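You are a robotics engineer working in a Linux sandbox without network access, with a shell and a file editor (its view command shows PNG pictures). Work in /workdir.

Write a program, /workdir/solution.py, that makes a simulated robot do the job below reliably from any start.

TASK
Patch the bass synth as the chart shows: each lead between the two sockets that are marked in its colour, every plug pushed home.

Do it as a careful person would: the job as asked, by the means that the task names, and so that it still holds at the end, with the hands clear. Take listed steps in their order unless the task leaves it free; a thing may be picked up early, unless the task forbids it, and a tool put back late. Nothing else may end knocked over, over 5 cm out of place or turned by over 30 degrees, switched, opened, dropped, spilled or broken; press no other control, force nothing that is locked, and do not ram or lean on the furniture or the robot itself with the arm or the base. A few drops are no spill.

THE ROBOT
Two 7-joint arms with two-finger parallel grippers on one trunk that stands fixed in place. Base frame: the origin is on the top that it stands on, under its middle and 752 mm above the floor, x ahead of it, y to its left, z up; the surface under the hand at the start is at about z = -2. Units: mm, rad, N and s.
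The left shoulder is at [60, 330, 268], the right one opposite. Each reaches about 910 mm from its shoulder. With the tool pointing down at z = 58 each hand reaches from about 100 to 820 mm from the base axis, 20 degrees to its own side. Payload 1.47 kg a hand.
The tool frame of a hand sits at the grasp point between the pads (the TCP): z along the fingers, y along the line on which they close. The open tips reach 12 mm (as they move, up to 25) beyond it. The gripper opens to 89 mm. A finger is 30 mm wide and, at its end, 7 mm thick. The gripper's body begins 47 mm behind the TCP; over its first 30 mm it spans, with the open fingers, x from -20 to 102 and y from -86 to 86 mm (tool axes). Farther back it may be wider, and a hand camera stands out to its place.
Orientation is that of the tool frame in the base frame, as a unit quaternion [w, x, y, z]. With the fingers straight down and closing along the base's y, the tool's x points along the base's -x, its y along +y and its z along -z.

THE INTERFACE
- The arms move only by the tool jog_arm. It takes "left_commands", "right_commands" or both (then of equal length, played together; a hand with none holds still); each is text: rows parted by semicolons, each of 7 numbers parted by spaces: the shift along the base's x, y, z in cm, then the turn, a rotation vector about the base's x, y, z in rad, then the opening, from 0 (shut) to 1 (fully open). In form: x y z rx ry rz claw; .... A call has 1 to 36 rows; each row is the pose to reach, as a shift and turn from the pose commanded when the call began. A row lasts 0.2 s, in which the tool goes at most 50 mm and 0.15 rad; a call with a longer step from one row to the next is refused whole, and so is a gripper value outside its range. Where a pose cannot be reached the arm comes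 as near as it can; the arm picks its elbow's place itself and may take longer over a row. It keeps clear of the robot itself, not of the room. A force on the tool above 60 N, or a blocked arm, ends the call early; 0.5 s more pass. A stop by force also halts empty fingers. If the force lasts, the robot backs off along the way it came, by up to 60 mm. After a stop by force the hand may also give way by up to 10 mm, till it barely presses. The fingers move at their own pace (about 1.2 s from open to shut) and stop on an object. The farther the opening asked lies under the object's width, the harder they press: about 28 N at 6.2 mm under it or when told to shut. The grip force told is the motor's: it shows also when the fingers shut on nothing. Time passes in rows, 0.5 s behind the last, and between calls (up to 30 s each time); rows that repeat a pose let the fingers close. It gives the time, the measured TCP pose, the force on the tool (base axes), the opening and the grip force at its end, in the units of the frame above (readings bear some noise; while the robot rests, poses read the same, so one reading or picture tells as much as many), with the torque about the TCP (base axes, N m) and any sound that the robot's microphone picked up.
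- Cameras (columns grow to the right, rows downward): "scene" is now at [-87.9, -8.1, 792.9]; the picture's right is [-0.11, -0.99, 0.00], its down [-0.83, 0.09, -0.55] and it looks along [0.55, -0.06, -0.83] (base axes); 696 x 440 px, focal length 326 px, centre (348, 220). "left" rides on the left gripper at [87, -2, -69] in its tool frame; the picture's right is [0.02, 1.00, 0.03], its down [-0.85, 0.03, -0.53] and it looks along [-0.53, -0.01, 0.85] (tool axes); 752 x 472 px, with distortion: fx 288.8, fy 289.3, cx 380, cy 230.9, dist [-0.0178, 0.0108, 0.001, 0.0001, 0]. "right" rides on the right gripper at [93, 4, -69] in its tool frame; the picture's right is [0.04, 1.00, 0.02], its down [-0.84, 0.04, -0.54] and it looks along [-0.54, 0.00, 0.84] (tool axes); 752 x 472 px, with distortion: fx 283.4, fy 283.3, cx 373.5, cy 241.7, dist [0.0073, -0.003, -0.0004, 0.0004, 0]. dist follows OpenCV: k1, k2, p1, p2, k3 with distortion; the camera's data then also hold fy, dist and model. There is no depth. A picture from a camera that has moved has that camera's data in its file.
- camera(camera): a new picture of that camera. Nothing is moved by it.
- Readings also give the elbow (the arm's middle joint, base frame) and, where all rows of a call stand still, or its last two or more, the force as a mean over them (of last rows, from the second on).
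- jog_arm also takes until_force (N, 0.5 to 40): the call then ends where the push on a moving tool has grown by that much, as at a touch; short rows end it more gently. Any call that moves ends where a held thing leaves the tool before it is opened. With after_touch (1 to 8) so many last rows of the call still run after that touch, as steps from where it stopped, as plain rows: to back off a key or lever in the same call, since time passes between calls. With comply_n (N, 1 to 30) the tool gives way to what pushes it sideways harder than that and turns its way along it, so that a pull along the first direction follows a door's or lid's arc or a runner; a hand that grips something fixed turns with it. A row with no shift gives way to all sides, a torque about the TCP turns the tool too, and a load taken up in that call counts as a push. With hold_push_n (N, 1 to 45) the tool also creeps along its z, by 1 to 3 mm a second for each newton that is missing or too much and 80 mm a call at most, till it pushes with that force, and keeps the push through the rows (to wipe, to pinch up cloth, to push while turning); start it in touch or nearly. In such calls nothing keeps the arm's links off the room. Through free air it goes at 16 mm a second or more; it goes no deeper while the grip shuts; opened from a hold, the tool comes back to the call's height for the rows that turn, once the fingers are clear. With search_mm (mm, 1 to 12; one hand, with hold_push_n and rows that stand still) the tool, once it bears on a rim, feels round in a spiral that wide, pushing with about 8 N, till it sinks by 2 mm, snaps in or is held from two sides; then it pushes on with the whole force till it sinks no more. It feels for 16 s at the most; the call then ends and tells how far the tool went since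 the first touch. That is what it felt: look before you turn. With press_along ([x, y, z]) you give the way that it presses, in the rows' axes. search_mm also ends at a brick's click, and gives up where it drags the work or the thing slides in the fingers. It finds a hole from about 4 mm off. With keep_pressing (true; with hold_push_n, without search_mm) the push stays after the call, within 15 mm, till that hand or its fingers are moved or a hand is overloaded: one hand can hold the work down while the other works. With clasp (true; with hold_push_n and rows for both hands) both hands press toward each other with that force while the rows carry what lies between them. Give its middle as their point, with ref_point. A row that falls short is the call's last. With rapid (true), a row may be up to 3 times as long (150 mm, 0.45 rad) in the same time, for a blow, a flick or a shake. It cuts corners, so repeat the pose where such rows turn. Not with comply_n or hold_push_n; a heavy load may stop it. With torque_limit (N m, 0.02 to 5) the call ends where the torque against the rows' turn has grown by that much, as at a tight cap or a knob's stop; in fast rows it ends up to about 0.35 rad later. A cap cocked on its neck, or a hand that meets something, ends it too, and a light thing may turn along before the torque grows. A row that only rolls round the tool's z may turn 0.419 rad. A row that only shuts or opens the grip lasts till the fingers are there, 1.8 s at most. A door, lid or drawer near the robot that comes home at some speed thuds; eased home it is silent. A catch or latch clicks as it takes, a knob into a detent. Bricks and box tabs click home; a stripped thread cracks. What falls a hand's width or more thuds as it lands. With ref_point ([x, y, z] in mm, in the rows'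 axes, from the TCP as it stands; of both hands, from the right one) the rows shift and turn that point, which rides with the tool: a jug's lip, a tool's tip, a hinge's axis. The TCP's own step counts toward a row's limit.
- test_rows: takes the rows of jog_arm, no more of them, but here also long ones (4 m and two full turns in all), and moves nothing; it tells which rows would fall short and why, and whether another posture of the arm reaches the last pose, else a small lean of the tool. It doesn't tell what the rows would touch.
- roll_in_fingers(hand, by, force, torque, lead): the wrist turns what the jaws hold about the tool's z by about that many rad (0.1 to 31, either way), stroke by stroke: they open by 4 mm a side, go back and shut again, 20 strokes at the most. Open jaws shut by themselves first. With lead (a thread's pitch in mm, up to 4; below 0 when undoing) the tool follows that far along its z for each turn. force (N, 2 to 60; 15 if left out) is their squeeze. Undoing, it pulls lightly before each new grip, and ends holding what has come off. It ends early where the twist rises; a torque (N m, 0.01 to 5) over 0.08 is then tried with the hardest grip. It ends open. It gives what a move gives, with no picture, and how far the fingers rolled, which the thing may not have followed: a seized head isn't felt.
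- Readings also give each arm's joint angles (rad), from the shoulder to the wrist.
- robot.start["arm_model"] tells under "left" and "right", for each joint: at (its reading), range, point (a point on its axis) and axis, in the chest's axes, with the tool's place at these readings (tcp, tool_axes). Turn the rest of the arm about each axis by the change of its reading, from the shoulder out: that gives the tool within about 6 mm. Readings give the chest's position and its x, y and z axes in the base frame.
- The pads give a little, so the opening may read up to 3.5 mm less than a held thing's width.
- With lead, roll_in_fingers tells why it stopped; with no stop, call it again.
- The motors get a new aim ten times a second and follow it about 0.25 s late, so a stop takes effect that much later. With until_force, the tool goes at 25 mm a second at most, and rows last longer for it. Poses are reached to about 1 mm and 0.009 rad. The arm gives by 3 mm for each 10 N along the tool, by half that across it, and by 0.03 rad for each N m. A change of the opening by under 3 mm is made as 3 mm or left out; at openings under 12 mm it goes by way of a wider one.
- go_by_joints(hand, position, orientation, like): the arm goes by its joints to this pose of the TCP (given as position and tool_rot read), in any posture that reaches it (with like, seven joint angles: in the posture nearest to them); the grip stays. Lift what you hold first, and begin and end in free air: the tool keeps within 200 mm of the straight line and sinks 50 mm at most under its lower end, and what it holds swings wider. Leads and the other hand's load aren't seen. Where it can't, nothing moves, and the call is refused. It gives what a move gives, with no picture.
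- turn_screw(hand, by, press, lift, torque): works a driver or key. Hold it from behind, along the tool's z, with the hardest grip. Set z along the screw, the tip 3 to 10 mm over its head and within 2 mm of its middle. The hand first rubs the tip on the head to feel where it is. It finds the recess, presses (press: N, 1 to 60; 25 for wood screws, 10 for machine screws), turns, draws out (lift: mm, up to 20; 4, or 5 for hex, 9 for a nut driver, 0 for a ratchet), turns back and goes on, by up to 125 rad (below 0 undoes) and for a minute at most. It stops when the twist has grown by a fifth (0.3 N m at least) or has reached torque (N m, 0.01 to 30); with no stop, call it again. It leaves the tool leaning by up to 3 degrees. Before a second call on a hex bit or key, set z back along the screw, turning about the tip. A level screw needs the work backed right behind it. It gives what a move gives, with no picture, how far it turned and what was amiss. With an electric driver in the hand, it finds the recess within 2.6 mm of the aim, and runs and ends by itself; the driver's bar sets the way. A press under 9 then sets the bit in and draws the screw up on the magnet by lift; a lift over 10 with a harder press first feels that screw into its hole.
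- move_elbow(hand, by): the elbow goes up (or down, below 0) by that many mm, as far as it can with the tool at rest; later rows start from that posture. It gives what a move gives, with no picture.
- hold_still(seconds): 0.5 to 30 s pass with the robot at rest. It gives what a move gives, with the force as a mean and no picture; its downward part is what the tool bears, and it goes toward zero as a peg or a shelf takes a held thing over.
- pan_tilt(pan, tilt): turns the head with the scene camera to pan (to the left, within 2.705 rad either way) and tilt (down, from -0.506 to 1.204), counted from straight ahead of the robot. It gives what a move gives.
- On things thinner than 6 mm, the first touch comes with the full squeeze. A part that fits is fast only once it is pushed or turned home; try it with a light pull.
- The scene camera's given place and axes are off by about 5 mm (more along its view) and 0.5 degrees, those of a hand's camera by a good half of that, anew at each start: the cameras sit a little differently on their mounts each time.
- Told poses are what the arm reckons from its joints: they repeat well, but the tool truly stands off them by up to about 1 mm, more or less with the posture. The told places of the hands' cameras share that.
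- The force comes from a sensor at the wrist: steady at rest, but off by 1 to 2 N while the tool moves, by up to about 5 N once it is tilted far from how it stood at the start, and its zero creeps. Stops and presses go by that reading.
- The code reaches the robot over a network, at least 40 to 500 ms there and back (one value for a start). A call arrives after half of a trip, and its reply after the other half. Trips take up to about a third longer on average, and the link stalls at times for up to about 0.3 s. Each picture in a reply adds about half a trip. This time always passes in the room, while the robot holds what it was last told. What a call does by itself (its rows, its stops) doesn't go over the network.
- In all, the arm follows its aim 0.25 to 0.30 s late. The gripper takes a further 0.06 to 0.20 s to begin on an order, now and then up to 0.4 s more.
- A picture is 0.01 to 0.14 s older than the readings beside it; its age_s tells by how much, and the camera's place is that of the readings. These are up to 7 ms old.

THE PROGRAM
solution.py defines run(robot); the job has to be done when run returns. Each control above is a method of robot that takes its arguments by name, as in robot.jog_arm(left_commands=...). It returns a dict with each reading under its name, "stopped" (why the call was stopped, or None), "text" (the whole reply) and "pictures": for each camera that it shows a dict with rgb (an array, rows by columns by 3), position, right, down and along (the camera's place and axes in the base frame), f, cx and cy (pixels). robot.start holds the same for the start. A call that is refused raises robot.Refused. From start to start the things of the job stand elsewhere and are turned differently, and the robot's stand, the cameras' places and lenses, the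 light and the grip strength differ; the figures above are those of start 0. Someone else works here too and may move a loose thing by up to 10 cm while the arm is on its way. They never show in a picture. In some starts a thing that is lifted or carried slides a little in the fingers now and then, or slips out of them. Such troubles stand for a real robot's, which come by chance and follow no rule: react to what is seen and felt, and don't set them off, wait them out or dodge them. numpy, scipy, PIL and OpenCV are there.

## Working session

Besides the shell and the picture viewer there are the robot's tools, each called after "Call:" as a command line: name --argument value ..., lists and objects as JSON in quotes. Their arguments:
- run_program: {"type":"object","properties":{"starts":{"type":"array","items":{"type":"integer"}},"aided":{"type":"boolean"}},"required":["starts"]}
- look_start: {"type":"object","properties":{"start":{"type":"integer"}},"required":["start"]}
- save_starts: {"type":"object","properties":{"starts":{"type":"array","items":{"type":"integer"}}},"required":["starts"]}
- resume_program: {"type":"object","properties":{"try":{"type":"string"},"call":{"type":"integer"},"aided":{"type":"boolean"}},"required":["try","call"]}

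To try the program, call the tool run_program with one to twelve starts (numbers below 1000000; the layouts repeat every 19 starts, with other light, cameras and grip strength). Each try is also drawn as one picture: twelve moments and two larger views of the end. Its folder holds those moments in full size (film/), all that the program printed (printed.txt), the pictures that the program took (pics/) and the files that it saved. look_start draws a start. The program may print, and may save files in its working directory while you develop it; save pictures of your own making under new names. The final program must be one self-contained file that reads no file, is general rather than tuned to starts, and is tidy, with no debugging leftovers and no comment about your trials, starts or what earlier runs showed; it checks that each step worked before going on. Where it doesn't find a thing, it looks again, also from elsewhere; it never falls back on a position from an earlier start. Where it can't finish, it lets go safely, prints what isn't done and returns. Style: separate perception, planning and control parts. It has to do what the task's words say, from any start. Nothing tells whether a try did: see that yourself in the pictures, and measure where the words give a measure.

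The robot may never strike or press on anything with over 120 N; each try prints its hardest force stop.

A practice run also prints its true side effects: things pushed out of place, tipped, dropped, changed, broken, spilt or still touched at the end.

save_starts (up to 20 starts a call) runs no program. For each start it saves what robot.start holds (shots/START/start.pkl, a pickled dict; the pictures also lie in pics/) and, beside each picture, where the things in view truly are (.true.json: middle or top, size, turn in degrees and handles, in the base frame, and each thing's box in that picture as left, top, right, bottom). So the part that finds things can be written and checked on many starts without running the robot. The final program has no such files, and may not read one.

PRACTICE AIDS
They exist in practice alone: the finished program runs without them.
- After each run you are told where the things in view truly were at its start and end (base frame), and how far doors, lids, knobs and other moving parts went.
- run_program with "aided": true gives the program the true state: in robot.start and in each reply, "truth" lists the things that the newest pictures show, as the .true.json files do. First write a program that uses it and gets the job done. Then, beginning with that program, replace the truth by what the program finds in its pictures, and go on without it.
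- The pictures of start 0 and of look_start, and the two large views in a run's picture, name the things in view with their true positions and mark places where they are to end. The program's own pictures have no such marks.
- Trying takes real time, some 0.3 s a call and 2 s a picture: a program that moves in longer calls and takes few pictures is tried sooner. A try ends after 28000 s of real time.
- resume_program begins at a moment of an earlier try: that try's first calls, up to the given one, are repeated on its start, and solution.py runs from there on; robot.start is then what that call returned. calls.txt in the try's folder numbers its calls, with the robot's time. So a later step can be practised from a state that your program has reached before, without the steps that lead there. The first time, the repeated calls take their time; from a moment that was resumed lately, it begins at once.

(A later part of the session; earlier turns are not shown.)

```bash
cd /workdir && cat src/21_plan.py src/30_arm.py src/40_survey.py
```

```text
def seat(lean, depth):
    """A plug in the tool's frame, its pin `lean` degrees from x toward z and its axis `depth` within the fingers."""
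    cos, sin = np.cos(np.radians(lean)), np.sin(np.radians(lean))
    axis, inward = np.array([cos, 0, sin]), np.array([sin, 0, -cos]) * np.sign(cos)
    corner = np.array([-FINGER_HALF * np.sign(round(inward[0], 3)), 0, fingertip(0)])
    return Plug(corner + depth * inward + 1.5 * axis, axis)


def hand_on(plug, held, facing, roll=0.0):
    """The tool's pose in which the plug sits as `held`, with the camera's side toward `facing`."""
    across = turn(plug.axis, roll) @ heading(facing - 90)
    across = unit(across - (across @ plug.axis) * plug.axis)
    R = np.c_[plug.axis, across, np.cross(plug.axis, across)] @ np.c_[held.axis, Y, np.cross(held.axis, Y)].T
    return Pose(plug.centre - R @ held.centre, R)


def depth_of(held):
    """How far the fingers reach past the axis of a plug that points out of them."""
    return np.cross(held.centre - [-FINGER_HALF, 0, fingertip(0)], Y) @ held.axis


def can_stand(held):
    """Whether a plug so held can be stood upright with the hand clear of the panel."""
    return held.axis[0] > 0 and held.axis[2] > 0.72


CATCH_DEPTH = 12.5
CATCH_SEAT, PUSH_SEAT = seat(58, CATCH_DEPTH), seat(70, 13)
PASSING_GAP = 135.0


@dataclass
class Grasp:
    """A way to take a lying plug."""
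    plug: Plug
    held: Plug
    roll: float

    @property
    def pose(self):
        return hand_on(self.plug, self.held, azimuth(self.plug.axis) + 180 * (self.held.axis[0] < 0), self.roll)

    @property
    def away(self):
        """The direction in which the hand leaves the plug, square to it."""
        return self.pose.R @ np.cross(Y, self.held.axis) * np.sign(self.held.axis[0])


class PlugPlanner(Planner):
    """The courses by which an arm can do each step with a plug."""

    def grasps(self, plugs, views, tried):
        """From high above down onto one of the lying plugs; poses like those tried before are avoided."""
        world, options = self.world, []
        for plug in plugs:
            flat = plug.axis[2] == 0
            clutter = finger_room(views, plug)[1]
            for lean, roll in itertools.product((60, 56, 30, 0, -30, 150, 180, 210),
                                                (0, 8, -8) if flat else range(-160, 181, 20)):
                grasp = Grasp(plug, seat(lean, BARREL_RADIUS * world.scale - 0.7 if flat else 7), roll)
                pose = grasp.pose
                hover = pose.shifted(45 * grasp.away)
                if pose.R[2, 2] > -0.3 or min(world.room(pose.shifted(3 * Z)), world.room(hover)) < 4.5:
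                    continue
                cost = 4 * (not can_stand(grasp.held)) + 0.3 * (lean == 56) + (14 if flat else 2) * abs(pose.R[2, 1])
                cost += 14 * clutter + 8 * max(0.85 - plug.quality, 0)
                cost += sum(1 + 3 * (norm(rotvec(old.R @ pose.R.T)) < 0.3)
                            for old in tried if norm(old.p - pose.p) < 25)
                high = hover.shifted(max(world.table + ABOVE_CORDS - hover.p[2], 20) * Z)
                options.append(([high, hover, pose], cost, grasp))
        return self.courses(sorted(options, key=lambda option: option[1])[:30])

    def dangles(self, held, pose, spot):
        """Up from the pose with the plug in hand, and across until the lead's other plug hangs at the spot."""
        options = []
        for facing, tilt, flip in itertools.product(range(-30, 121, 30), (45, 60, 75, 90), (0, 1)):
            R = attitude(-self.sign * facing + 180 * flip, -tilt if flip else tilt)
            pin = R @ held.axis
            bend = np.arccos(np.clip(pin[2], -1, 1)) / (np.pi / 2)
            if bend > 1.2:
                continue
            hang = 75 * bend * heading(azimuth(pin)) + (CORD + BARREL + 2 * SLEEVE - 37 * bend ** 2) * Z
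            end = Pose(spot + self.world.scale * hang - R @ held.centre, R)
            for share in (1, 0.75, 0.5):
                hoisted = end.shifted(share * (pose.p - end.p) * [1, 1, 0])
                options.append(([hoisted, end], 2 * (1 - share) + abs(facing - 60) / 90, None))
        return self.courses(options)

    def at_socket(self, held, socket, gap, way_in):
        """Through the poses `way_in(pose)` to the pose with the plug that far above home in the socket."""
        synth, options = self.world.synth, []
        for aside in range(-150, 61, 6):
            facing = synth.yaw + 180 + self.sign * aside
            pose = hand_on(synth.upright(socket, gap), held, facing)
            room = self.world.room(pose, socket)
            if room > 4:
                options.append((way_in(pose) + [pose], abs(aside) / 45 + 2 * ramp(room, 11, 4), facing))
        return self.courses(options)

    def standbys(self, held, pose, socket):
        """To where a plug in hand waits, out of the way, while its twin is put into the socket."""
        options = []
        for share, aside, height in itertools.product((0, 0.3), (170, 140, 200), (240, 220)):
            place = self.world.synth.socket(socket) + self.world.scale * np.array([30, self.sign * aside, height])
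            R = pose.toward(Pose(pose.p, attitude(-90 * self.sign, 60)), share).R
            options.append(([Pose(place - R @ held.centre, R)], share + abs(aside - 170) / 60 - height / 100, None))
        return self.courses(options)

    def set_downs(self, held, anchor):
        """Down with the plug in hand onto the table or the panel, near the anchor (a point and a distance)."""
        world, options = self.world, []
        places = [(v, u) for u in (-300, -240, 240, 300) for v in (-130, -70, -10)] + [(-65, u) for u in (-80, 0, 80)]
        for centre, yaw in itertools.product(world.synth.point(places), range(0, 360, 45)):
            for rise in (3, 25, 50):
                centre[2] = world.floor(centre) + BARREL_RADIUS * world.scale + rise
                plug = Plug(centre.copy(), heading(world.synth.yaw + yaw))
                pose = Grasp(plug, held, 0).pose
                if norm(centre - anchor[0]) < anchor[1] and world.room(pose) > 6:
                    awkward = world.room(Grasp(plug, seat(60, 6), 0).pose) < 6
                    cost = rise / 15 + 2 * awkward + 2 * (world.synth.outside(centre) < 0)
                    high = pose.shifted((world.table + ABOVE_CORDS + 50 - pose.p[2]) * Z)
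                    options.append(([high, pose], cost + norm(centre - anchor[0]) / 150, None))
                    break
        return self.courses(options)


# ------------------------------------------------------------------- control

class Arm:
    """Moves one arm and takes its pictures.

    `aim` is the pose last commanded, `held` the plug in the fingers, in the tool's frame.
    """

    def __init__(self, robot, side, world):
        self.robot, self.side, self.sign = robot, side, SIDES[side]
        chest = Pose(np.array(robot.start["chest position"]), np.array(robot.start["chest axes"]).T)
        self.kinematics = Kinematics(robot.start["arm_model"][side], chest)
        self.planner = PlugPlanner(side, self.kinematics, world)
        self.calibration = Calibration()
        self._note(robot.start)
        self.aim, self.opening, self.held, self.parked = self.pose, FULL_OPENING, None, False

    def _note(self, reply):
        w, x, y, z = reply[f"{self.side}_tool_rot"]
        self.pose = Pose(np.array(reply[f"{self.side}_position"]), Rotation.from_quat([x, y, z, w]).as_matrix())
        self.q = np.array(reply[f"{self.side}_joint angles"])
        self.force = np.array(reply[f"{self.side}_force"])
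        self.width = reply[f"{self.side}_gripper_width"]
        self.stopped, self.text = reply["stopped"], reply["text"]
        if self.width < 3:
            self.held = None

    def distance(self, points):
        """How far the points are from this arm and its hand, less a margin."""
        links = norm(points[..., None, :] - self.kinematics.links(self.q[None])[0]) - Kinematics.LINK_RADII
        return np.minimum(links.min(-1), cKDTree(self.pose.to_base(HAND_OUTLINE)).query(points)[0]) - 15

    def wait(self, seconds):
        self._note(self.robot.hold_still(seconds=seconds))

    def look(self):
        picture = self.robot.camera(camera=self.side)["pictures"][self.side]
        view = View(picture, self.side, self.pose, self.width)
        view.calibrate(self.calibration)
        if self.planner.world.chart:
            view.overlook(self.planner.world.chart.drawing)
        return view

    def jog(self, *poses, opening=None, step=30.0, rest=0, **how):
        """Go straight through the poses and stay for `rest` rows; true if nothing cut the move short."""
        if opening is not None:
            self.opening = opening
        path, self.parked = [], False
        for start, end in zip((self.aim,) + poses, poses or (self.aim,)):
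            count = int(max(norm(end.p - start.p) / step, norm(rotvec(end.R @ start.R.T)) / 0.11)) + 1
            path += [start.toward(end, (k + 1) / count) for k in range(count)]
        path += path[-1:] * rest
        for first in range(0, len(path), 36):
            part = path[first:first + 36]
            rows = [[*(pose.p - self.aim.p) / 10, *rotvec(pose.R @ self.aim.R.T), self.opening / FULL_OPENING]
                    for pose in part]
            text = "; ".join(" ".join(f"{value:.5f}" for value in row) for row in rows)
            self._note(self.robot.jog_arm(**{f"{self.side}_commands": text}, **how))
            if self.stopped or "out of reach" in self.text:
                self.aim = self.pose
                return False
            self.aim = part[-1]
        return True

    def move(self, *poses, **how):
        """Like jog, from free air: what the arm stands off its aim is made up for."""
        self.aim = self.pose
        return self.jog(*poses, **how)

    def grip(self, opening):
        self.jog(opening=opening)

    def swing(self, q, pose=None):
        """Go by the joints to a posture, and exactly to the pose if one is given."""
        if pose is None:
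            p, R, _, _ = self.kinematics.forward(q[None])
            pose = Pose(p[0], R[0])
        x, y, z, w = Rotation.from_matrix(pose.R).as_quat().tolist()
        try:
            self._note(self.robot.go_by_joints(hand=self.side, position=pose.p.tolist(),
                                               orientation=[w, x, y, z], like=q.tolist()))
        except self.robot.Refused:
            return False
        self.aim, self.parked = self.pose, False
        return not self.stopped

    def glide(self, q, pose=None):
        """Like swing, but gently enough for a lead that hangs from the fingers."""
        p, R, _, _ = self.kinematics.forward(np.linspace(self.q, q, 9)[1:])
        poses = list(map(Pose, p, R))
        return self.move(*poses[:-1], pose or poses[-1], step=14)

    def travel(self, courses, tether=None):
        """Go to the beginning of the best of the courses that can be reached, and return that one."""
        best = sorted(courses, key=lambda c: c.cost + 0.3 * joint_distance(c.first, self.q))[:8]
        go = self.glide if self.held else self.swing
        for strict, course in itertools.product((True, False), best):
            stops = self.planner.route(self.q, course.first, tether, strict)
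            if stops is not None and all(go(q) for q in stops) and go(course.first, course.poses[0]):
                return course
        raise Setback(f"the {self.side} arm found no way")

    def park(self):
        """Draw the arm back to its own side, as far out as there is room."""
        if not self.parked:
            places = (480, 400, 320) if self.planner.world.chart else (280,)
            self.travel(self.planner.courses([
                ([Pose(np.array([320.0, out * self.sign, 340.0]), attitude(facing, 0))], -out / 300, None)
                for out in places for facing in range(0, 360, 60)]))
            self.parked = True


def both_arms(robot, world):
    left, right = (Arm(robot, side, world) for side in SIDES)
    left.planner.other_arm, right.planner.other_arm = right, left
    return [left, right]


class Survey:
    """Finds the synth, reads the chart and calibrates the hand cameras."""

    # Distance, facing (for the left hand; mirrored for the right) and tilt of the views of the panel.
    PANEL_VIEWS = [(200, -130, 35), (190, 165, -10), (310, 95, -12), (210, 80, 30), (310, 20, 30)]

    def __init__(self, robot, arms, world):
        self.robot, self.arms, self.world = robot, arms, world

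    def run(self):
        world = self.world
        world.synth = self.spot_synth()
        near, far = sorted(self.arms, key=lambda arm: -arm.sign * world.synth.origin[1])
        if far.pose.p[1] * far.sign < 300:
            far.park()
        chart_views = self.view_chart(near)
        far.parked = False
        far.park()
        panel_views = self.view_panel(near)
        near.park()
        panel_views += self.view_panel(far)
        rough = next(filter(None, (find_synth(view, world.synth.origin[2]) for view in panel_views)), world.synth)
        world.synth, calibrations = fit_survey(panel_views, rough)
        world.table = world.synth.origin[2] - CASE_HEIGHT * world.scale
        for arm in self.arms:
            arm.calibration = calibrations[arm.side]
        for view in chart_views:
            view.calibrate(near.calibration)
        world.chart = read_chart(chart_views) or world.chart
        return panel_views

    def spot_synth(self):
        z = self.world.table + CASE_HEIGHT
        pictures = self.robot.start["pictures"]
        views = [View(pictures[arm.side], arm.side, arm.pose) for arm in self.arms] + [View(pictures["scene"])]
        for view in views:
            if synth := find_synth(view, z):
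                return synth
        for pan in (0.0, 0.35, -0.35):
            self.robot.pan_tilt(pan=pan, tilt=0.9)
            for arm in self.arms:
                arm.move(arm.pose.shifted([0, 60 * arm.sign, 25]))
            scene = View(self.robot.camera(camera="scene")["pictures"]["scene"])
            for view in [scene] + [arm.look() for arm in self.arms]:
                if synth := find_synth(view, z):
                    return synth
        raise Setback("the synth was not found")

    def view_chart(self, arm):
        """Look behind the synth until two pictures agree on the chart."""
        behind = self.world.synth.point([-270, 0], 25)
        views = []
        for sideways, facing, distance in ((0, 175, 300), (0, 155, 320), (-1, 170, 360), (1, 170, 360), (-1, 150, 400)):
            target = behind * [1, 0.5, 1] + 90 * sideways * arm.sign * Y
            facings = -arm.sign * (facing - np.array([0, 8, 16]))
            try:
                arm.travel(arm.planner.viewpoints(target, [distance], facings, [58, 50]))
            except Setback:
                continue
            views.append(arm.look())
            self.world.chart = read_chart(views)
            if self.world.chart:
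                return views
        raise Setback("the chart could not be read")

    def view_panel(self, arm):
        views = []
        for distance, facing, tilt in self.PANEL_VIEWS:
            facings = arm.sign * (facing + np.array([0, -15, 15, -30, 30]))
            try:
                arm.travel(arm.planner.viewpoints(self.world.synth.origin, [distance, distance + 30], facings,
                                                  [tilt, tilt + 12, tilt - 12]))
            except Setback:
                continue
            views.append(arm.look())
        return views
```

```bash
cd /workdir && cat src/50_hand.py src/60_job.py
```

```text
class Handling:
    """The single steps with the plugs of one lead.  Each checks its own result and raises Setback if it failed."""

    LOOSE_GRIP = 8.0

    def __init__(self, world, panel, colour):
        self.world, self.panel, self.colour = world, panel, colour
        self.barrel = 2 * BARREL_RADIUS * world.scale
        self.tried, self.misses = [], {}

    def finder(self, *views):
        return PlugFinder(views, self.colour, self.world)

    def follow_synth(self, *views):
        """Find the synth anew in the pictures; tells how far it has moved."""
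        before = self.world.synth.point(SOCKET_VU)
        synth, match = self.panel.locate(views, self.world.synth)
        if match > 0.55:
            self.world.synth = synth
        return norm(self.world.synth.point(SOCKET_VU) - before).max()

    def close_on(self, arm, held):
        """Shut the fingers and note how the plug sits in them."""
        arm.grip(0)
        if abs(arm.width - self.barrel) > 2.2:
            self.let_go(arm)
            raise Setback(f"the fingers did not close on the {self.colour} plug alone")
        arm.held = Plug(held.centre * [1, 0, 1], unit(held.axis * [1, 0, 1]))
        self.misses[arm] = 0

    def let_go(self, arm):
        arm.grip(max(arm.width, self.barrel) + self.LOOSE_GRIP)
        arm.held = None

    def check_seat(self, arm, view):
        """See whether the plug has slid in the fingers."""
        if not arm.held:
            raise Setback(f"the {self.colour} plug slipped out of the fingers")
        seen = PlugFinder([view], self.colour, self.world, gripped=True).ranged(arm.held.to_base(arm.pose))
        if seen.quality > 0.7:
            arm.held = seen.to_local(arm.pose)

    def pick_up(self, arm, courses):
        arm.grip(56)
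        course = arm.travel(courses)
        grasp = course.detail
        self.tried.append(grasp.pose)
        if not arm.move(course.poses[1], until_force=4):
            raise Setback("something is in the way above the plug")
        view = arm.look()
        plug = self.finder(view).again(grasp.plug)
        if plug.quality < 0.62 or norm(plug.centre - grasp.plug.centre) > 10:
            raise Setback(f"the {self.colour} plug is not where it was seen")
        grasp = replace(grasp, plug=plug)
        arm.grip(finger_room([view], plug)[0])
        if arm.move(grasp.pose.shifted(15 * grasp.away), step=8):
            if not arm.move(grasp.pose.shifted(-5 * grasp.away), step=1.2, until_force=3):
                arm.move(arm.pose.shifted(0.8 * grasp.away))
        self.close_on(arm, plug.to_local(arm.pose))
        self.tried.pop()
        arm.move(arm.pose.shifted(15 * grasp.away), course.poses[0], until_force=4)

    def pull_out(self, arm, socket):
        """Take a plug that only stands in its socket out again."""
        self.reach_round(arm, socket, CATCH_SEAT, DETENT)
        self.close_on(arm, CATCH_SEAT)
        if not arm.move(arm.pose.shifted(120 * Z), step=3, until_force=6):
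            self.let_go(arm)
            raise Setback(f"the {self.colour} plug sticks in its socket")
        self.world.filled.discard(socket)

    def hand_over(self, holder, catcher, socket):
        """The holder lets the lead's free plug hang over the panel, and the catcher takes it there."""
        world = self.world
        spot = world.synth.upright(socket, PASSING_GAP).centre
        catcher.park()
        dangle = holder.travel(holder.planner.dangles(holder.held, holder.pose, spot))
        holder.move(dangle.poses[1], step=10)
        if not holder.held:
            raise Setback(f"the {self.colour} lead slipped out of the fingers")

        def way_in(pose):
            back, passing = heading(azimuth(pose.R[:, 0])), pose.shifted((PASSING_GAP - DETENT) * Z)
            return [passing.shifted(65 * back + 65 * Z + aside * pose.R[:, 1]) for aside in (40, -40)] + [passing]

        catcher.grip(FULL_OPENING)
        course = catcher.travel(catcher.planner.at_socket(CATCH_SEAT, socket, DETENT, way_in))
        views = [catcher.look()]
        catcher.move(course.poses[1])
        views.append(catcher.look())
        self.catch(catcher, self.finder(*views).hanging(spot), course.detail)

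    def catch(self, arm, plug, facing):
        if plug.quality < 0.6:
            raise Setback(f"no {self.colour} plug hangs under the hand")
        pose = hand_on(plug, CATCH_SEAT, facing)
        arm.move(pose.shifted(40 * heading(facing)), opening=50)
        for lean in (58, 55, 52, 49):
            arm.move(hand_on(plug, seat(lean, CATCH_DEPTH), facing), step=8, rest=3)
            plug = self.finder(arm.look()).ranged(plug)
            if depth_of(plug.to_local(arm.pose)) > 6.5:
                break
        self.close_on(arm, plug.to_local(arm.pose))

    def stand(self, arm, socket, tether):
        """Feel the plug in hand into the socket, as far as it goes lightly, and let it stand there."""
        world = self.world
        self.misses[arm] += 1
        course = arm.travel(arm.planner.at_socket(
            arm.held, socket, DETENT, lambda pose: [pose.shifted((PASSING_GAP - DETENT) * Z)]), tether)
        view = arm.look()
        self.check_seat(arm, view)
        if self.follow_synth(view) > 12:
            raise Setback("the synth has moved")
        pin = PIN * world.scale
        touch = hand_on(world.synth.upright(socket, pin), arm.held, course.detail)
        if not arm.move(touch.shifted(8 * Z), until_force=4):
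            raise Setback("something is in the way above the socket")
        arm.look()
        arm.move(touch.shifted(-8 * Z), step=1.5, until_force=3)
        arm.jog(rest=2, hold_push_n=10, search_mm=3 + 2 * self.misses[arm], press_along=[0, 0, -1])
        if touch.p[2] - arm.pose.p[2] < 0.42 * pin:
            arm.move(touch.shifted(20 * Z))
            raise Setback(f"the {self.colour} plug did not find its hole")
        world.filled.add(socket)
        self.let_go(arm)
        return course.detail

    def gap_under(self, view, socket):
        """How far the plug in the socket stands above home, or None if it doesn't show."""
        plug = self.finder(view).shifted(self.world.synth.upright(socket, 9), [Z, view.camera.R[:, 0]], [13, 3])
        return plug.centre[2] - self.world.synth.upright(socket, 0).centre[2] if plug.quality > 0.55 else None

    def reach_round(self, arm, socket, held, last_gap):
        """Bring the open fingers round a standing plug from its side, under its arching cord."""
        def way_in(pose):
            beside = pose.shifted((DETENT - last_gap) * Z + 20 * heading(azimuth(pose.R[:, 0])))
            return [beside.shifted(-130 * pose.R[:, 2]), beside]

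        arm.grip(FULL_OPENING)
        course = arm.travel(arm.planner.at_socket(held, socket, last_gap, way_in))
        view = arm.look()
        if self.follow_synth(view) > 12:
            raise Setback("the synth has moved")
        self.gap_under(view, socket)
        arm.grip(self.barrel + self.LOOSE_GRIP + 2)
        beside = way_in(hand_on(self.world.synth.upright(socket, last_gap), held, course.detail))[1]
        around = hand_on(self.world.synth.upright(socket, DETENT), held, course.detail)
        if not (arm.move(beside, until_force=5) and arm.move(around, step=3, until_force=6)):
            raise Setback(f"something is in the way of the {self.colour} plug")
        return course.detail

    def push_home(self, arm, socket, facing):
        """With the open fingers round a standing plug: grip it and push it straight down until it snaps in."""
        arm.move(hand_on(self.world.synth.upright(socket, DETENT), PUSH_SEAT, facing), step=4)
        gap = self.gap_under(arm.look(), socket)
        if gap is not None and abs(gap - DETENT) > 2:
            arm.move(arm.pose.shifted((gap - DETENT) * Z), step=4)
        idle = arm.force
        self.close_on(arm, PUSH_SEAT)
        top, snapped = arm.pose.p[2], False
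        for step in [5, 4, 4] + 20 * [3]:
            load = arm.force - idle
            if load[2] > (27 if snapped else 50) or top - arm.pose.p[2] > DETENT + 4:
                break
            arm.jog(arm.aim.shifted(0.25 * load * [1, 1, 0] - step * Z), rest=1)
            snapped |= "snap" in arm.text
        arm.jog(arm.pose, step=8, rest=1)
        self.let_go(arm)
        gap = self.gap_under(arm.look(), socket)
        if not (snapped if gap is None else gap < 2.5):
            raise Setback(f"the {self.colour} plug is not home yet")
        self.world.home.add(socket)

    def back_out(self, arm):
        """Draw the open fingers off a plug and up out of the cords."""
        beside = arm.pose.shifted(20 * heading(azimuth(arm.pose.R[:, 0])) + 8 * Z)
        arm.move(beside, beside.shifted(-135 * arm.pose.R[:, 2]), until_force=4)


class Lead:
    """Gets one lead into its sockets, choosing each step by where its two plugs are."""

    SETBACKS = 12
    # Where a lead is looked for, in panel coordinates.
    PLACES = [(v, side * u) for v, u in ((-70, 290), (-170, 420), (-50, 60), (20, 400), (-260, 280))
              for side in (1, -1)]

    def __init__(self, arms, world, panel, colour, last_seen):
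        self.arms, self.world, self.colour, self.last_seen = arms, world, colour, last_seen
        self.sockets = world.chart.patch[colour]
        self.steps = Handling(world, panel, colour)

    def patch(self):
        setbacks = 0
        while not self.world.home.issuperset(self.sockets) and setbacks < self.SETBACKS:
            try:
                self.next_step()
            except Setback as setback:
                print(f"{self.colour} lead: {setback}")
                setbacks += 1
                self.rise()

    def next_step(self):
        world, steps = self.world, self.steps
        holders = sorted((arm for arm in self.arms if arm.held), key=lambda arm: arm.pose.p[2])
        empty = [socket for socket in self.sockets if socket not in world.filled]
        loose = [socket for socket in self.sockets if socket in world.filled - world.home]
        if not empty:
            arm = self.free_arm(world.synth.socket(loose[0]))
            steps.push_home(arm, loose[0], steps.reach_round(arm, loose[0], PUSH_SEAT, 0))
            steps.back_out(arm)
        elif len(holders) == len(empty):
            self.plug_in(holders, empty)
        elif holders:
            catcher = holders[0].planner.other_arm
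            steps.hand_over(holders[0], catcher, self.first_of(empty, catcher))
        elif loose:
            steps.pull_out(self.free_arm(world.synth.socket(loose[0])), loose[0])
        else:
            steps.pick_up(*self.find_loose_plug())

    @staticmethod
    def first_of(sockets, arm):
        """The back socket is filled first; else the one on the arm's side."""
        return max(sockets, key=lambda socket: (-socket[0], arm.sign * socket[1]))

    def plug_in(self, holders, empty):
        arm, steps = holders[0], self.steps
        socket = self.first_of(empty, arm)
        if not can_stand(arm.held) or steps.misses[arm] > 2:
            self.set_down(arm)
            return
        for other in holders[1:]:
            other.travel(other.planner.standbys(other.held, other.pose, socket), self.tether(other))
        facing = steps.stand(arm, socket, self.tether(arm))
        if len(empty) == 1:
            steps.push_home(arm, socket, facing)
        steps.back_out(arm)
        if len(holders) > 1:
            arm.park()

    def tether(self, arm):
        """The point to which the cord ties the plug in this hand, and how far it reaches from there."""
        other = arm.planner.other_arm
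        ends = [self.world.synth.upright(socket, 40).centre for socket in self.sockets if socket in self.world.filled]
        ends += [other.pose.p] if other.held else []
        return (ends[0], 0.78 * CORD * self.world.scale) if ends else None

    def set_down(self, arm):
        tether = self.tether(arm)
        course = arm.travel(arm.planner.set_downs(arm.held, tether or (self.last_seen, 600)), tether)
        arm.move(course.poses[1], until_force=3)
        self.steps.let_go(arm)
        arm.move(course.poses[0], until_force=4)

    def free_arm(self, point):
        """The arm to work alone at that point: the one that is there already, or else the nearer one."""
        arm = min(self.arms, key=lambda arm: norm(arm.pose.p - point))
        arm.planner.other_arm.park()
        return arm

    def find_loose_plug(self):
        """Look over one place after another until a plug shows that can be taken; gives the arm and its courses."""
        places = self.world.synth.point(self.PLACES, -CASE_HEIGHT)
        for place in sorted(places, key=lambda place: norm(place - self.last_seen)):
            arm = max(self.arms, key=lambda arm: arm.sign * place[1])
            arm.planner.other_arm.park()
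            arm.grip(FULL_OPENING)
            views = []
            for shift in np.outer([1, -1], [30, 45 * arm.sign, 0]):
                with suppress(Setback):
                    facings = arm.sign * np.array([0, -25, 25, 60, -60])
                    arm.travel(arm.planner.viewpoints(place + shift, [340, 380], facings, [20, 10]))
                    views.append(arm.look())
            if views:
                self.steps.follow_synth(*views)
                plugs = self.steps.finder(*views).lying()[:2]
                plugs = [plug for plug in plugs if plug.quality > max(0.6, plugs[0].quality - 0.2)]
                if courses := arm.planner.grasps(plugs, views, self.steps.tried):
                    self.last_seen = place
                    return arm, courses
        raise Setback("no plug shows that a hand can take")

    def rise(self):
        """After a setback, bring the hands up out of the things."""
        for arm in self.arms:
            arm.wait(0.5)
            lack = self.world.table + ABOVE_CORDS + 40 - arm.pose.p[2]
            if lack > 0:
                arm.move(arm.pose.shifted(lack * Z), until_force=5)


def next_colour(world, colours):
    """The lead whose plugs will stand in the way of the fewest sockets still to be filled."""
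    patch = world.chart.patch

    def hindered(colour):
        waiting = {socket for other in colours if other != colour for socket in patch[other]}
        return sum((1, col) in waiting for row, col in patch[colour] if row == 0)

    return min(colours, key=lambda colour: (hindered(colour), -abs(patch[colour][0][1] - patch[colour][1][1])))


def run(robot):
    world = World(table=0.0)
    arms = both_arms(robot, world)
    views = Survey(robot, arms, world).run()
    panel = PanelPrint(views, world.synth)
    colours = list(world.chart.patch)
    while colours:
        colour = next_colour(world, colours)
        colours.remove(colour)
        points = np.concatenate([lead_points(view, colour, world.synth) for view in views])
        Lead(arms, world, panel, colour, np.median(points, 0) if len(points) else world.synth.origin).patch()
```

```bash
cd /workdir && cat exp/dbg.py exp/e7.py mk.sh off.py tl.py; ls runs/015_start0 | head -30; wc runs/015_start*/log.txt
```

```text
# ---- development instrumentation (not part of the final program)
import pickle, time, sys, traceback
np.set_printoptions(suppress=True, precision=1, linewidth=200)
LOG = open("log.txt", "w")
def log(*a):
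    print(*a, file=LOG, flush=True)
CALLS = [0]
class Spy:
    def __init__(s, robot):
        s._r = robot; s.start = robot.start; s.Refused = robot.Refused
    def __getattr__(s, name):
        def call(**k):
            CALLS[0] += 1
            who = '<'.join([f.name for f in traceback.extract_stack()[-2:-8:-1] if f.name not in ('jog', 'move', '<genexpr>', 'wrapped', 'next_step', 'patch', 'run')][:3])
            how = {a: b for a, b in k.items() if a not in ('left_commands', 'right_commands', 'hand', 'position', 'orientation', 'like', 'press_along')}
            try:
                r = getattr(s._r, name)(**k)
            except s.Refused as e:
                log(f'#{CALLS[0]}', who, 'REFUSED', e, np.array(k.get('position', [])), np.round(k.get('like', []), 2).tolist()); raise
            side = k.get('hand') or ('left' if 'left_commands' in k else 'right')
            Spy.time = r.get('time_s', getattr(Spy, 'time', 0))
            if name != 'camera':
                extra = [l.replace("; the commanded pose now lies on the row's line, as far along as the tool got", '').replace('the force on the tool changed by as much as was asked', 'FORCE')[:170] for l in r['text'].split('\n') if not l.startswith(('left_', 'right_', 'chest', 'head', 'time_s', 'left joints', 'right joints', 'truth'))]
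                q = np.array(r[side + '_joint angles'])
                log(f'#{CALLS[0]}', r['time_s'], side[0], who, r[side + '_position'], 'F', r[side + '_force'], 'w', r[side + '_gripper_width'], *(('q', q) if 'travel' in who else ()),
                    'dq %.2f' % abs(q - k['like']).max() if 'like' in k else '', how or '', extra or '')
            else:
                Spy.last = r
            return r
        return call
_look = Arm.look
def look(self):
    v = _look(self); w = self.planner.world
    who = [f.name for f in traceback.extract_stack()[:-1] if f.name[0] != '<'][-1]
    v.name = f'v{CALLS[0]:04d}_{who}'
    pickle.dump(dict(pic=Spy.last['pictures'][self.side], side=self.side, tool=(self.pose.p, self.pose.R), width=self.width, seat=self.calibration.seat, gains=self.calibration.gains, hues=self.calibration.hues,
                     synth=w.synth and (w.synth.origin, w.synth.yaw, w.synth.scale), table=w.table, filled=set(w.filled), time=Spy.time, q=self.q, held=self.held and (self.held.centre, self.held.axis),
                     chart=w.chart and (w.chart.frame.p, w.chart.frame.R, w.chart.pitch, w.chart.patch), truth=Spy.last.get('truth')), open(v.name + '.pkl', 'wb'))
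    log('   pic', v.name, Spy.time)
    return v
Arm.look = look
def show(x):
    if isinstance(x, Plug): return 'Plug(%s %s q%.2f)' % (x.centre, np.round(x.axis, 2).tolist(), x.quality)
    if isinstance(x, Synth): return 'Synth(%s %.1f)' % (x.origin, x.yaw)
    if isinstance(x, Grasp): return 'Grasp(%s lean %.0f roll %d)' % (show(x.plug), np.degrees(np.arctan2(x.held.axis[2], x.held.axis[0])), x.roll)
    if isinstance(x, Course): return 'Course(cost %.1f %s q %s z %s)' % (x.cost, show(x.detail), x.first, x.poses[0].R[:, 2])
    if isinstance(x, (list, tuple)): return '[' + ' '.join(map(show, x)) + ']' if len(x) < 5 else f'<{len(x)}>'
    if isinstance(x, (float, np.floating)): return '%.2f' % x
    if isinstance(x, (View, Pose)) or callable(x): return ''
    if isinstance(x, Arm): return x.side
    return str(x)
def trace(cls, name, args=False):
    f = getattr(cls, name, None)
    if f is None: return
    def wrapped(self, *a, **k):
        try: r = f(self, *a, **k)
        except Setback as e:
            log('   !!', name, e); raise
        if name != 'next_step': log('   >', name, *(map(show, a) if args else ()), '=', show(r))
        return r
    setattr(cls, name, wrapped)
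for n in ('lying', 'again', 'hanging'): trace(PlugFinder, n, n == 'hanging')
_shifted = PlugFinder.shifted
def shifted(self, plug, d, sp):
    r = _shifted(self, plug, d, sp); log('   > shifted', np.array(d) @ (r.centre - plug.centre), 'q%.2f' % r.quality); return r
PlugFinder.shifted = shifted
trace(PanelPrint, 'locate'); trace(Arm, 'travel'); trace(Handling, 'gap_under', True); trace(Lead, 'next_step')
_patch = Lead.patch
def patch(self):
    log('=====', self.colour); r = _patch(self); print(self.colour, 'done' if self.world.home.issuperset(self.sockets) else 'NOT DONE', CALLS[0], Spy.time); return r
Lead.patch = patch
_rise = Lead.rise
def rise(self):
    for a in self.arms:
        if not a.parked: a.look()
    _rise(self)
Lead.rise = rise
_run = run
def run(robot):
    t = time.time()
    try: _run(Spy(robot))
    except Exception: log(traceback.format_exc()); print(traceback.format_exc()[-400:])
    print('real %.0f s, cpu %.0f s' % (time.time() - t, time.process_time()))
Lead.SETBACKS=5
_p7=Lead.patch
def after(self):
    _p7(self)
    for a in self.arms:
        if a.held:
            try: self.set_down(a)
            except Setback: self.steps.let_go(a)
    try:
        arm=self.free_arm(self.world.synth.origin)
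        arm.grip(89)
        arm.travel(arm.planner.viewpoints(self.world.synth.origin+40*Z,[330,360],arm.sign*np.array([170,190,150,120]),[0,-10]))
        arm.look()
    except Setback as e: print(e)
Lead.patch=after
sh build.sh; cat lib.py $1 exp/dbg.py > solution.py; python3 -m py_compile solution.py
import pickle,glob,sys,time,subprocess
subprocess.run('sh build.sh',shell=True)
from lib import *
from tl import tile
np.set_printoptions(suppress=True, precision=1, linewidth=200)
def load(f):
    d=pickle.load(open(f,'rb'))
    v=View(d['pic'],d['side'],Pose(*d['tool']),d['width']); v.calibrate(Calibration(d['seat'],d['gains'],d.get('hues',HUES))); v.d=d; v.name=f; v.truth=d['truth']
    return v
def world_of(v):
    d=v.d
    w=World(d['table'],d['synth'] and Synth(*d['synth']),d['chart'] and Chart(Pose(*d['chart'][:2]),*d['chart'][2:]),set(d['filled']))
    return w
def start_of(k): return pickle.load(open(f'shots/{k}/start.pkl','rb'))
class Fake:
    class Refused(Exception): pass
    def __init__(s,k): s.start=start_of(k)
import json
def true_plugs(truth,scale=None):
    out=[]
    for t in truth or []:
        if 'plug' in t['name']:
            s=scale or t['size'][2]/70
            a=heading(t['yaw']-90.) if t.get('tilt',0)>80 else -Z
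            out.append((t['name'].split()[0],Plug(np.array(t['centre'])-9*s*a,a),t.get('tilt',0)))
    return out
def start_truth(k): return json.load(open(f'shots/{k}/pics/000_scene.true.json'))['things']
def run_views(d,pat='*'):
    fs=sorted(glob.glob(f'{d}/v*.pkl')); cal={}; w=None
    for f in fs:
        if 'view_' in f: continue
        x=pickle.load(open(f,'rb'))
        cal.setdefault(x['side'],Calibration(x['seat'],x['gains']))
        if w is None: w=world_of(load(f))
        if len(cal)==2: break
    vs=[load(f) for f in sorted(glob.glob(f'{d}/v{pat}.pkl'))]
    vs=[v for v in vs if v.side in cal]
    for v in vs: v.calibrate(cal[v.side])
    return vs,w
def draw(v,plugs,s=1,col=(255,0,255),im=None):
    im=v.rgb.copy() if im is None else im
    for p in plugs:
        n=unit(np.cross(p.axis,p.centre-v.camera.p))
        P=p.centre+s*np.array([t*p.axis+l*n for t,l in ((14,0),(44,0),(14,0),(14,7),(-14,7),(-26,0),(-14,-7),(14,-7),(14,0))])
        cv2.polylines(im,[(v.pixel(P)*16).round().astype(np.int32)],False,col,1,cv2.LINE_AA,4)
    return im
def crop(im,px,r=40,z=3):
    x,y=np.round(px).astype(int); im=np.pad(im,((r,r),(r,r),(0,0))); x=np.clip(x,0,im.shape[1]-2*r); y=np.clip(y,0,im.shape[0]-2*r)
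    return cv2.resize(im[y:y+2*r,x:x+2*r],None,fx=z,fy=z,interpolation=cv2.INTER_CUBIC)
def grey(l): return np.repeat((np.clip(l,0,1)*255).astype(np.uint8)[...,None],3,2)
def worlds():
    import os
    if os.path.exists('v/worlds.pkl'): D=pickle.load(open('v/worlds.pkl','rb'))
    else:
        D={}
        for d in sorted(glob.glob('runs/01[12]_*')):
            f=sorted(glob.glob(d+'/v*_run.pkl'))
            if f:
                x=pickle.load(open(f[0],'rb')); D[int(d.split('start')[1])]={k:x[k] for k in ('table','synth','chart','filled')}
        pickle.dump(D,open('v/worlds.pkl','wb'))
    class V: pass
    out={}
    for k in sorted(D):
        v=V(); v.d=D[k]; out[k]=world_of(v)
    return out
def fake_arms(k,w):
    arms=both_arms(Fake(k),w)
    for a in arms:
        pose=Pose(np.array([320.,480*a.sign,340]),attitude(0,0))
        q,ok=a.kinematics.solve([pose]*6,np.array(a.kinematics.seeds(pose,(0,))))
        a.q,a.pose=q[ok][0],pose
    return arms
import pickle,cv2,numpy as np,sys
def tile(ims,cols,out,scale=1):
    h=max(i.shape[0] for i in ims); w=max(i.shape[1] for i in ims)
    ims=[np.pad(i,((0,h-i.shape[0]),(0,w-i.shape[1]),(0,0))) for i in ims]
    while len(ims)%cols: ims.append(np.zeros_like(ims[0]))
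    im=np.vstack([np.hstack(ims[i:i+cols]) for i in range(0,len(ims),cols)])
    if scale!=1: im=cv2.resize(im,None,fx=scale,fy=scale,interpolation=cv2.INTER_CUBIC if scale>1 else cv2.INTER_AREA)
    cv2.imwrite(out,im[...,::-1])
def ld(f):
    if f.endswith('pkl'):
        d=pickle.load(open(f,'rb')); return np.array(d['pic']['rgb'] if 'pic' in d else d['rgb'],np.uint8)
    return cv2.imread(f)[...,::-1]
if __name__=='__main__':
    ims=[]
    for f in sys.argv[3:]:
        i=ld(f).copy(); cv2.putText(i,'/'.join(f.split('/')[-2:]),(5,18),0,0.6,(255,0,255),2); ims.append(i)
    tile(ims,int(sys.argv[1]),'v/t.jpg',float(sys.argv[2]))
calls.txt
film
film.png
log.txt
pics
printed.txt
solution.py
v0003_view_chart.pkl
v0005_view_chart.pkl
v0008_view_panel.pkl
v0010_view_panel.pkl
v0012_view_panel.pkl
v0014_view_panel.pkl
v0016_view_panel.pkl
v0019_view_panel.pkl
v0021_view_panel.pkl
v0023_view_panel.pkl
v0025_view_panel.pkl
v0027_view_panel.pkl
v0031_find_loose_plug.pkl
v0033_find_loose_plug.pkl
v0037_pick_up.pkl
v0048_hand_over.pkl
v0050_hand_over.pkl
v0051_rise.pkl
v0052_rise.pkl
v0061_hand_over.pkl
v0063_hand_over.pkl
v0066_catch.pkl
v0070_stand.pkl
  1240  17259 103086 runs/015_start0/log.txt
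  1064  16851  97331 runs/015_start11/log.txt
  1466  23453 133332 runs/015_start2/log.txt
   898  12394  72974 runs/015_start5/log.txt
   945  16632  93607 runs/015_start7/log.txt
  1169  19919 112694 runs/015_start8/log.txt
  6782 106508 613024 total
```

```bash
cd /workdir && cat src/10_view.py src/13_plugs.py
```

```text
# ---------------------------------------------------------------- perception

class View:
    """One picture, freed of distortion, with the pose of its camera."""

    def __init__(self, picture, side=None, tool=None, opening=FULL_OPENING):
        self.focal = np.array([picture["f"], picture.get("fy", picture["f"])], float)
        self.middle = np.array([picture["cx"], picture["cy"]], float)
        self.rgb = np.ascontiguousarray(picture["rgb"], np.uint8)
        if "dist" in picture:
            lens = np.array([[self.focal[0], 0, self.middle[0]], [0, self.focal[1], self.middle[1]], [0, 0, 1]])
            maps = cv2.initUndistortRectifyMap(lens, np.array(picture["dist"], float), None, lens,
                                               self.rgb.shape[1::-1], cv2.CV_32FC1)
            self.rgb = cv2.remap(self.rgb, *maps, cv2.INTER_CUBIC, borderMode=cv2.BORDER_REPLICATE)
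        axes = np.array([picture["right"], picture["down"], picture["along"]], float).T
        self.told = Pose(np.array(picture["position"], float), Rotation.from_matrix(axes).as_matrix())
        self.side, self.tool = side, tool
        self.calibrate(Calibration())
        self.open = self._past_hand(opening)

    def calibrate(self, calibration):
        self.camera = calibration.correct(self.told)
        self.image = self.rgb.astype(np.float32) * calibration.gains.astype(np.float32)
        self.hue, self.saturation, self.value = cv2.split(cv2.cvtColor(self.image, cv2.COLOR_RGB2HSV))
        self.white = self.image.min(2)
        self.chroma = self.value - self.white
        self.hues, self._covers = calibration.hues, {}

    def _past_hand(self, opening):
        """1 where the camera's own hand is not in the way."""
        mask = np.ones(self.rgb.shape[:2], np.float32)
        if self.tool is not None:
            for block in hand_parts(opening)[:11]:
                corners = self.tool.to_base(block.reshape(-1, 3))
                corners = corners[self.depth(corners) > 5]
                if len(corners) > 2:
                    cv2.fillConvexPoly(mask, cv2.convexHull(self.pixel(corners).round().astype(np.int32)), 0)
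        return cv2.erode(mask, np.ones((11, 11), np.uint8), borderValue=0)

    def overlook(self, points):
        """Leave out the part of the picture that a convex thing with these points fills."""
        pixels = self.pixel(points[self.depth(points) > 20])
        if len(pixels) > 2:
            cv2.fillConvexPoly(self.open, cv2.convexHull(pixels.round().astype(np.int32)), 0)

    def depth(self, points):
        return (points - self.camera.p) @ self.camera.R[:, 2]

    def pixel(self, points, camera=None):
        local = (camera or self.camera).to_local(points)
        return local[..., :2] / np.maximum(local[..., 2:], 1e-3) * self.focal + self.middle

    def ray(self, pixels):
        flat = (np.asarray(pixels, float) - self.middle) / self.focal
        return unit(np.concatenate([flat, np.ones(flat.shape[:-1] + (1,))], -1) @ self.camera.R.T)

    def at_height(self, pixels, z):
        ray = self.ray(pixels)
        return self.camera.p + ray * ((z - self.camera.p[2]) / np.minimum(ray[..., 2], -1e-3))[..., None]

    def sample(self, layer, points):
        """Values of a picture-sized layer where the points show, 0 beyond the picture."""
        return read_pixels(layer, self.pixel(points))

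    def hue_match(self, colour):
        """1 where the hue is nearer to this lead's than to its neighbours' on the colour wheel."""
        gaps = [wrap(hue - self.hues[colour]) for name, hue in self.hues.items() if name != colour]
        above = min(min(g for g in gaps if g > 0) / 2, 26)
        below = min(min(-g for g in gaps if g < 0) / 2, 26)
        off = wrap(self.hue - self.hues[colour])
        return ramp(np.minimum(above - off, off + below), -2, 2)

    def cover(self, colour):
        """How much of each pixel something of a lead's colour fills."""
        if colour not in self._covers:
            tint = (self.chroma * self.hue_match(colour) * ramp(self.saturation, 0.15, 0.35)).astype(np.float32)
            window = np.ones((5, 5), np.uint8)
            vivid = ramp(cv2.dilate(self.saturation * (tint > 25), window), 0.42, 0.55)
            self._covers[colour] = vivid * ramp(tint / np.maximum(cv2.dilate(tint, window), 40), 0.15, 0.75)
        return self._covers[colour]

    def leads(self):
        """How much of each pixel any lead fills."""
        if "any" not in self._covers:
            self._covers["any"] = np.max([self.cover(colour) for colour in HUES], 0)
        return self._covers["any"]


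@dataclass
class Calibration:
    """A camera's true seat against the told one (in its own axes), and how it shows colours."""
    seat: np.ndarray = field(default_factory=lambda: np.zeros(6))
    gains: np.ndarray = field(default_factory=lambda: np.ones(3))
    hues: dict = field(default_factory=HUES.copy)

    def correct(self, told):
        twist = Rotation.from_rotvec(np.radians(self.seat[3:])).as_matrix()
        return Pose(told.to_base(self.seat[:3]), told.R @ twist)


def read_pixels(layer, pixels):
    return ndimage.map_coordinates(layer, [pixels[..., 1], pixels[..., 0]], order=1, output=np.float32)


def level_grid(centre, half, step):
    """A square of level points around the centre, indexed by x and then y."""
    ticks = np.arange(-half, half + step / 2, step)
    return centre + ticks[:, None, None] * X + ticks[None, :, None] * Y


def peaks(layer, least, spacing):
    """Indices of the local maxima, the strongest first."""
    found = np.argwhere((layer >= ndimage.maximum_filter(layer, 5)) & (layer > least))
    kept = np.zeros((0, 2), int)
    for index in found[np.argsort(-layer[tuple(found.T)])][:2000]:
        if not len(kept) or norm(kept - index).min() > spacing:
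            kept = np.vstack([kept, index])
    return kept


def triangulate(views, pixels):
    """The point nearest to the rays through one pixel of each view."""
    across = [np.eye(3) - np.outer(ray, ray) for ray in (v.ray(px) for v, px in zip(views, pixels))]
    return np.linalg.solve(sum(across), sum(m @ v.camera.p for m, v in zip(across, views)))


def climb(score, start, steps, rounds=7):
    """The parameters near `start` with the highest score, and that score; `score` takes many at once."""
    moves = np.array(list(itertools.product(*[(0, -1, 1) if step else (0,) for step in steps]))) * steps
    best, top = np.array(start, float), None
    for _ in range(3 * rounds):
        scores = score(best + moves)
        best, top = best + moves[scores.argmax()], scores.max()
        if scores.argmax() == 0:
            moves, rounds = moves * 0.6, rounds - 1
            if not rounds:
                break
    return best, top


# Points of a plug's coloured outline from the middle of its barrel: along, across, the edge's taper there, and the
# weights for a free plug and for a gripped one, whose sides are mirrored in the pads.
PLUG_SIDES = np.array([(t, s * r, *rest) for s in (1, -1) for t, r, *rest in (
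    (11, 7, 0, 1, 0), (6, 7, 0, 1, 0), (0, 7, 0, 1, 0), (-5, 7, 0, 1, 0), (-10, 7, 0, 1, 0), (-14.3, 6.15, 1, 1, 0),
    (-15.1, 5.35, 2, 1, 2), (-18.5, 4.15, 0, 0.8, 0.5), (-21, 3.8, 0, 0.8, 0.5), (-24, 3.35, 0, 0.8, 0.5),
    (-25.9, 2.7, 9, 0, 2))])
PLUG_END = np.array([(14, s * r, *rest) for s in (1, -1) for r, *rest in ((5.5, 1.3, 0), (4, 1.3, 1), (1.5, 1.3, 2))])


def outline_match(view, layer, centres, axes, scale, reach, gripped):
    """From 0 to 1: how well the layer has edges along the outlines of plugs so placed."""
    centres, axes = centres[:, None], axes[:, None]
    sight = unit(centres + scale * BARREL / 2 * axes - view.camera.p)
    slant = (sight * axes).sum(-1, keepdims=True)
    across, ahead = unit(np.cross(axes, sight)), unit(axes - slant * sight)
    t, r, taper, *side_weights = PLUG_SIDES.T[..., None]
    sides, side_normals = t * axes + r * across, unit(np.sign(r) * across - taper * ahead)
    t, r, *end_weights = PLUG_END.T[..., None]
    bulge = -np.sign(slant) * unit(sight - slant * axes) * np.sqrt(BARREL_RADIUS ** 2 - r ** 2)
    points = centres + scale * np.concatenate([sides, t * axes + r * across + bulge], 1)
    reach = reach * np.maximum(1, 1.15 * view.depth(centres) / view.focal[0])[..., None]
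    normals = reach * np.concatenate([side_normals, np.sign(t) * ahead], 1)
    contrast = view.sample(layer, points - normals) - view.sample(layer, points + normals)
    end_on = ramp(abs(slant).ravel(), 0.85, 1)
    return np.average(contrast, 1, np.r_[side_weights[gripped], end_weights[gripped]].ravel()) * (1 - 0.4 * end_on)


def slanting(yaw, rise):
    return heading(yaw) * np.cos(np.radians(rise)) + Z * np.sin(np.radians(rise))


def square_to(axis):
    """Two directions square to the axis and to each other."""
    return np.linalg.svd(axis[None])[2][1:]


class PlugFinder:
    """Finds plugs of one colour by fitting their outline to one or more pictures.

    A placing is a plug's centre and axis in one row.
    """

    def __init__(self, views, colour, world, gripped=False):
        self.views, self.colour, self.world, self.gripped = views, colour, world, gripped
        self.radius = BARREL_RADIUS * world.scale
        self.layers = [cv2.GaussianBlur(view.cover(colour), (0, 0), 0.8) for view in views]

    def lying(self):
        """The plugs that lie about, the clearest first."""
        plugs = []
        for view in self.views:
            for pixel in self._thick_spots(view):
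                if all(norm(view.pixel(plug.centre) - pixel) > 16 * view.focal[0] / view.depth(plug.centre)
                       for plug in plugs):
                    plug = self._settle(self._along_ray(view, pixel))
                    if plug.quality > 0.6 and self.world.distance(plug.centre) > 3:
                        plugs.append(plug)
        for plug in plugs:
            plug.quality -= 0.15 * (self._seen(plug.centre[None]).sum() < 2)
        plugs.sort(key=lambda plug: -plug.quality)
        return [plug for k, plug in enumerate(plugs) if all(norm(plug.centre - p.centre) > 11 for p in plugs[:k])]

    def again(self, plug):
        """A lying plug seen from nearer by."""
        axes = [turn(Z, yaw) @ plug.axis for yaw in range(-24, 25, 8)]
        plug = self._best(level_grid(plug.centre, 8, 2).reshape(-1, 3), axes)
        return self._polish(plug, [X, Y], [0.06 * np.cross(Z, plug.axis)])

    def hanging(self, around):
        """A plug that hangs on its cord near that point."""
        points = (level_grid(around, 100, 2.5)[..., None, :] + np.arange(-70, 71, 2.5)[:, None] * Z).reshape(-1, 3)
        for view in self.views:
            size = view.sample(self._thickness(view), points) * view.depth(points) / view.focal[0] / self.radius
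            points = points[(0.6 < size) & (size < 1.6)]
        axes = [-Z] + [slanting(yaw, -76) for yaw in range(0, 360, 60)]
        plug = self._best(np.vstack([around, points[::1 + len(points) // 3000]]), axes)
        return self._polish(plug, np.eye(3), 0.08 * square_to(plug.axis))

    def shifted(self, plug, directions, spans):
        """A plug that can only have shifted along the directions, by up to the spans."""
        shifts = np.array(list(itertools.product(*[np.arange(-span, span + 0.1) for span in spans])))
        return self._polish(self._best(plug.centre + shifts @ directions, [plug.axis]), 0.4 * np.array(directions))

    def ranged(self, plug):
        """A plug close before the camera; its size in the picture tells how far away it is."""
        sight = unit(plug.centre - self.views[0].camera.p)
        across = unit(np.cross(plug.axis, sight))
        plug = self.shifted(plug, [plug.axis, across], [12, 3])
        fits = [self._polish(Plug(plug.centre + farther * sight, plug.axis), [0.5 * plug.axis, 0.3 * across, sight])
                for farther in range(-12, 13, 4)]
        return max(fits, key=lambda fit: self._sharp_score(np.r_[fit.centre, fit.axis][None]))

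    def _seen(self, points):
        return np.array([(view.sample(view.open, points) > 0.5) & ~self.world.synth.hides(points, view.camera.p)
                         for view in self.views])

    def _score(self, placings, reach):
        centres, axes = placings[:, :3], unit(placings[:, 3:])
        seen = self._seen(centres)
        matches = [outline_match(view, layer, centres, axes, self.world.scale, reach, self.gripped)
                   for view, layer in zip(self.views, self.layers)]
        afloat = centres[:, 2] > self.world.floor(centres) + self.radius + 5
        return (matches * seen).sum(0) / np.maximum(seen.sum(0), 1 + afloat * (len(self.views) > 1))

    def _sharp_score(self, placings):
        return self._score(placings, 1.9) + self._score(placings, 0.7)

    def _best(self, centres, axes):
        placings = np.array([[*centre, *axis] for centre in centres for axis in axes])
        return Plug(*np.split(placings[self._score(placings, 2.6).argmax()], 2))

    def _polish(self, plug, shifts, swings=np.zeros((0, 3))):
        """The best fit that steps of the centre and of the axis along the given vectors lead to."""
        start, steps = np.r_[plug.centre, plug.axis], block_diag(shifts, swings)
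        counts, _ = climb(lambda x: self._sharp_score(start + x @ steps), np.zeros(len(steps)), np.ones(len(steps)), 5)
        best = start + counts @ steps
        return Plug(best[:3], unit(best[3:]), self._score(best[None], 1.9)[0])

    def _settle(self, plug):
        """The best fit near this plug; it is taken to lie flat unless another placing fits clearly better."""
        if self._seen(plug.centre[None]).sum() > 1:
            plug = self._polish(plug, np.diag([1.5, 1.5, 2.5]), 0.14 * square_to(plug.axis))
        flat = Plug(np.r_[plug.centre[:2], self.world.floor(plug.centre) + self.radius], heading(azimuth(plug.axis)))
        flat = self._polish(flat, [2 * X, 2 * Y], [0.1 * np.cross(Z, flat.axis)])
        return flat if flat.quality > plug.quality - 0.04 or plug.centre[2] < flat.centre[2] + 3 else plug

    def _thickness(self, view):
        mask = (view.cover(self.colour) * view.open > 0.5).astype(np.uint8)
        return cv2.GaussianBlur(cv2.distanceTransform(mask, cv2.DIST_L2, cv2.DIST_MASK_PRECISE), (0, 0), 1)

    def _thick_spots(self, view):
        """Pixels where the colour is too wide for a cord."""
        thickness, spots = self._thickness(view), []
        for row, col in peaks(thickness[20:-20, 20:-20], 2.5, 10) + 20:
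            point = view.at_height([col, row], self.world.table + self.radius)
            size = thickness[row, col] * view.depth(point) / view.focal[0] / self.radius
            if 0.62 < size < 2 and self.world.synth.outside(point) < 560 and point[0] > 120:
                spots.append((-view.chroma[row, col], col, row))
        return [np.array(spot[1:]) for spot in sorted(spots)[:14]]

    def _along_ray(self, view, pixel):
        """The best of many placings along the ray through a pixel."""
        levels = self.world.table + self.radius + np.arange(0, 140, CASE_HEIGHT * self.world.scale / 16)
        centres = np.array([view.at_height(pixel, z) for z in levels])
        filled = np.array([other.sample(layer, centres) > 0.5 for other, layer in zip(self.views, self.layers)])
        likely = (filled | ~self._seen(centres)).all(0) & (self.world.distance(centres) > 0)
        likely[0] = True
        axes = [slanting(yaw, rise) for yaw in range(0, 360, 15) for rise in (0, 30, -30, -65)]
        placings = np.array([[*(centre + shift * axis), *axis]
                             for centre in centres[likely] for axis in axes for shift in (-7, -3.5, 0, 3.5, 7)])
        return Plug(*np.split(placings[self._score(placings, 2.6).argmax()], 2))


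def finger_room(views, plug):
    """The opening with which the fingers come down on the least cord beside a lying plug, and how much that is."""
    across = heading(azimuth(plug.axis) + 90)
    choices = []
    for opening, drawback in ((28, 0), (22, 0.02), (36, 0.03), (44, 0.06)):
        sides = np.outer([1, -1], opening / 2 + np.arange(-1, 10)).reshape(-1, 1, 1)
        points = plug.centre - 3 * Z + sides * across + np.arange(-16, 15, 2)[:, None] * plug.axis
        choices.append((drawback + np.min([view.sample(view.leads(), points) for view in views], 0).mean(), opening))
    return min(choices)[::-1]
```

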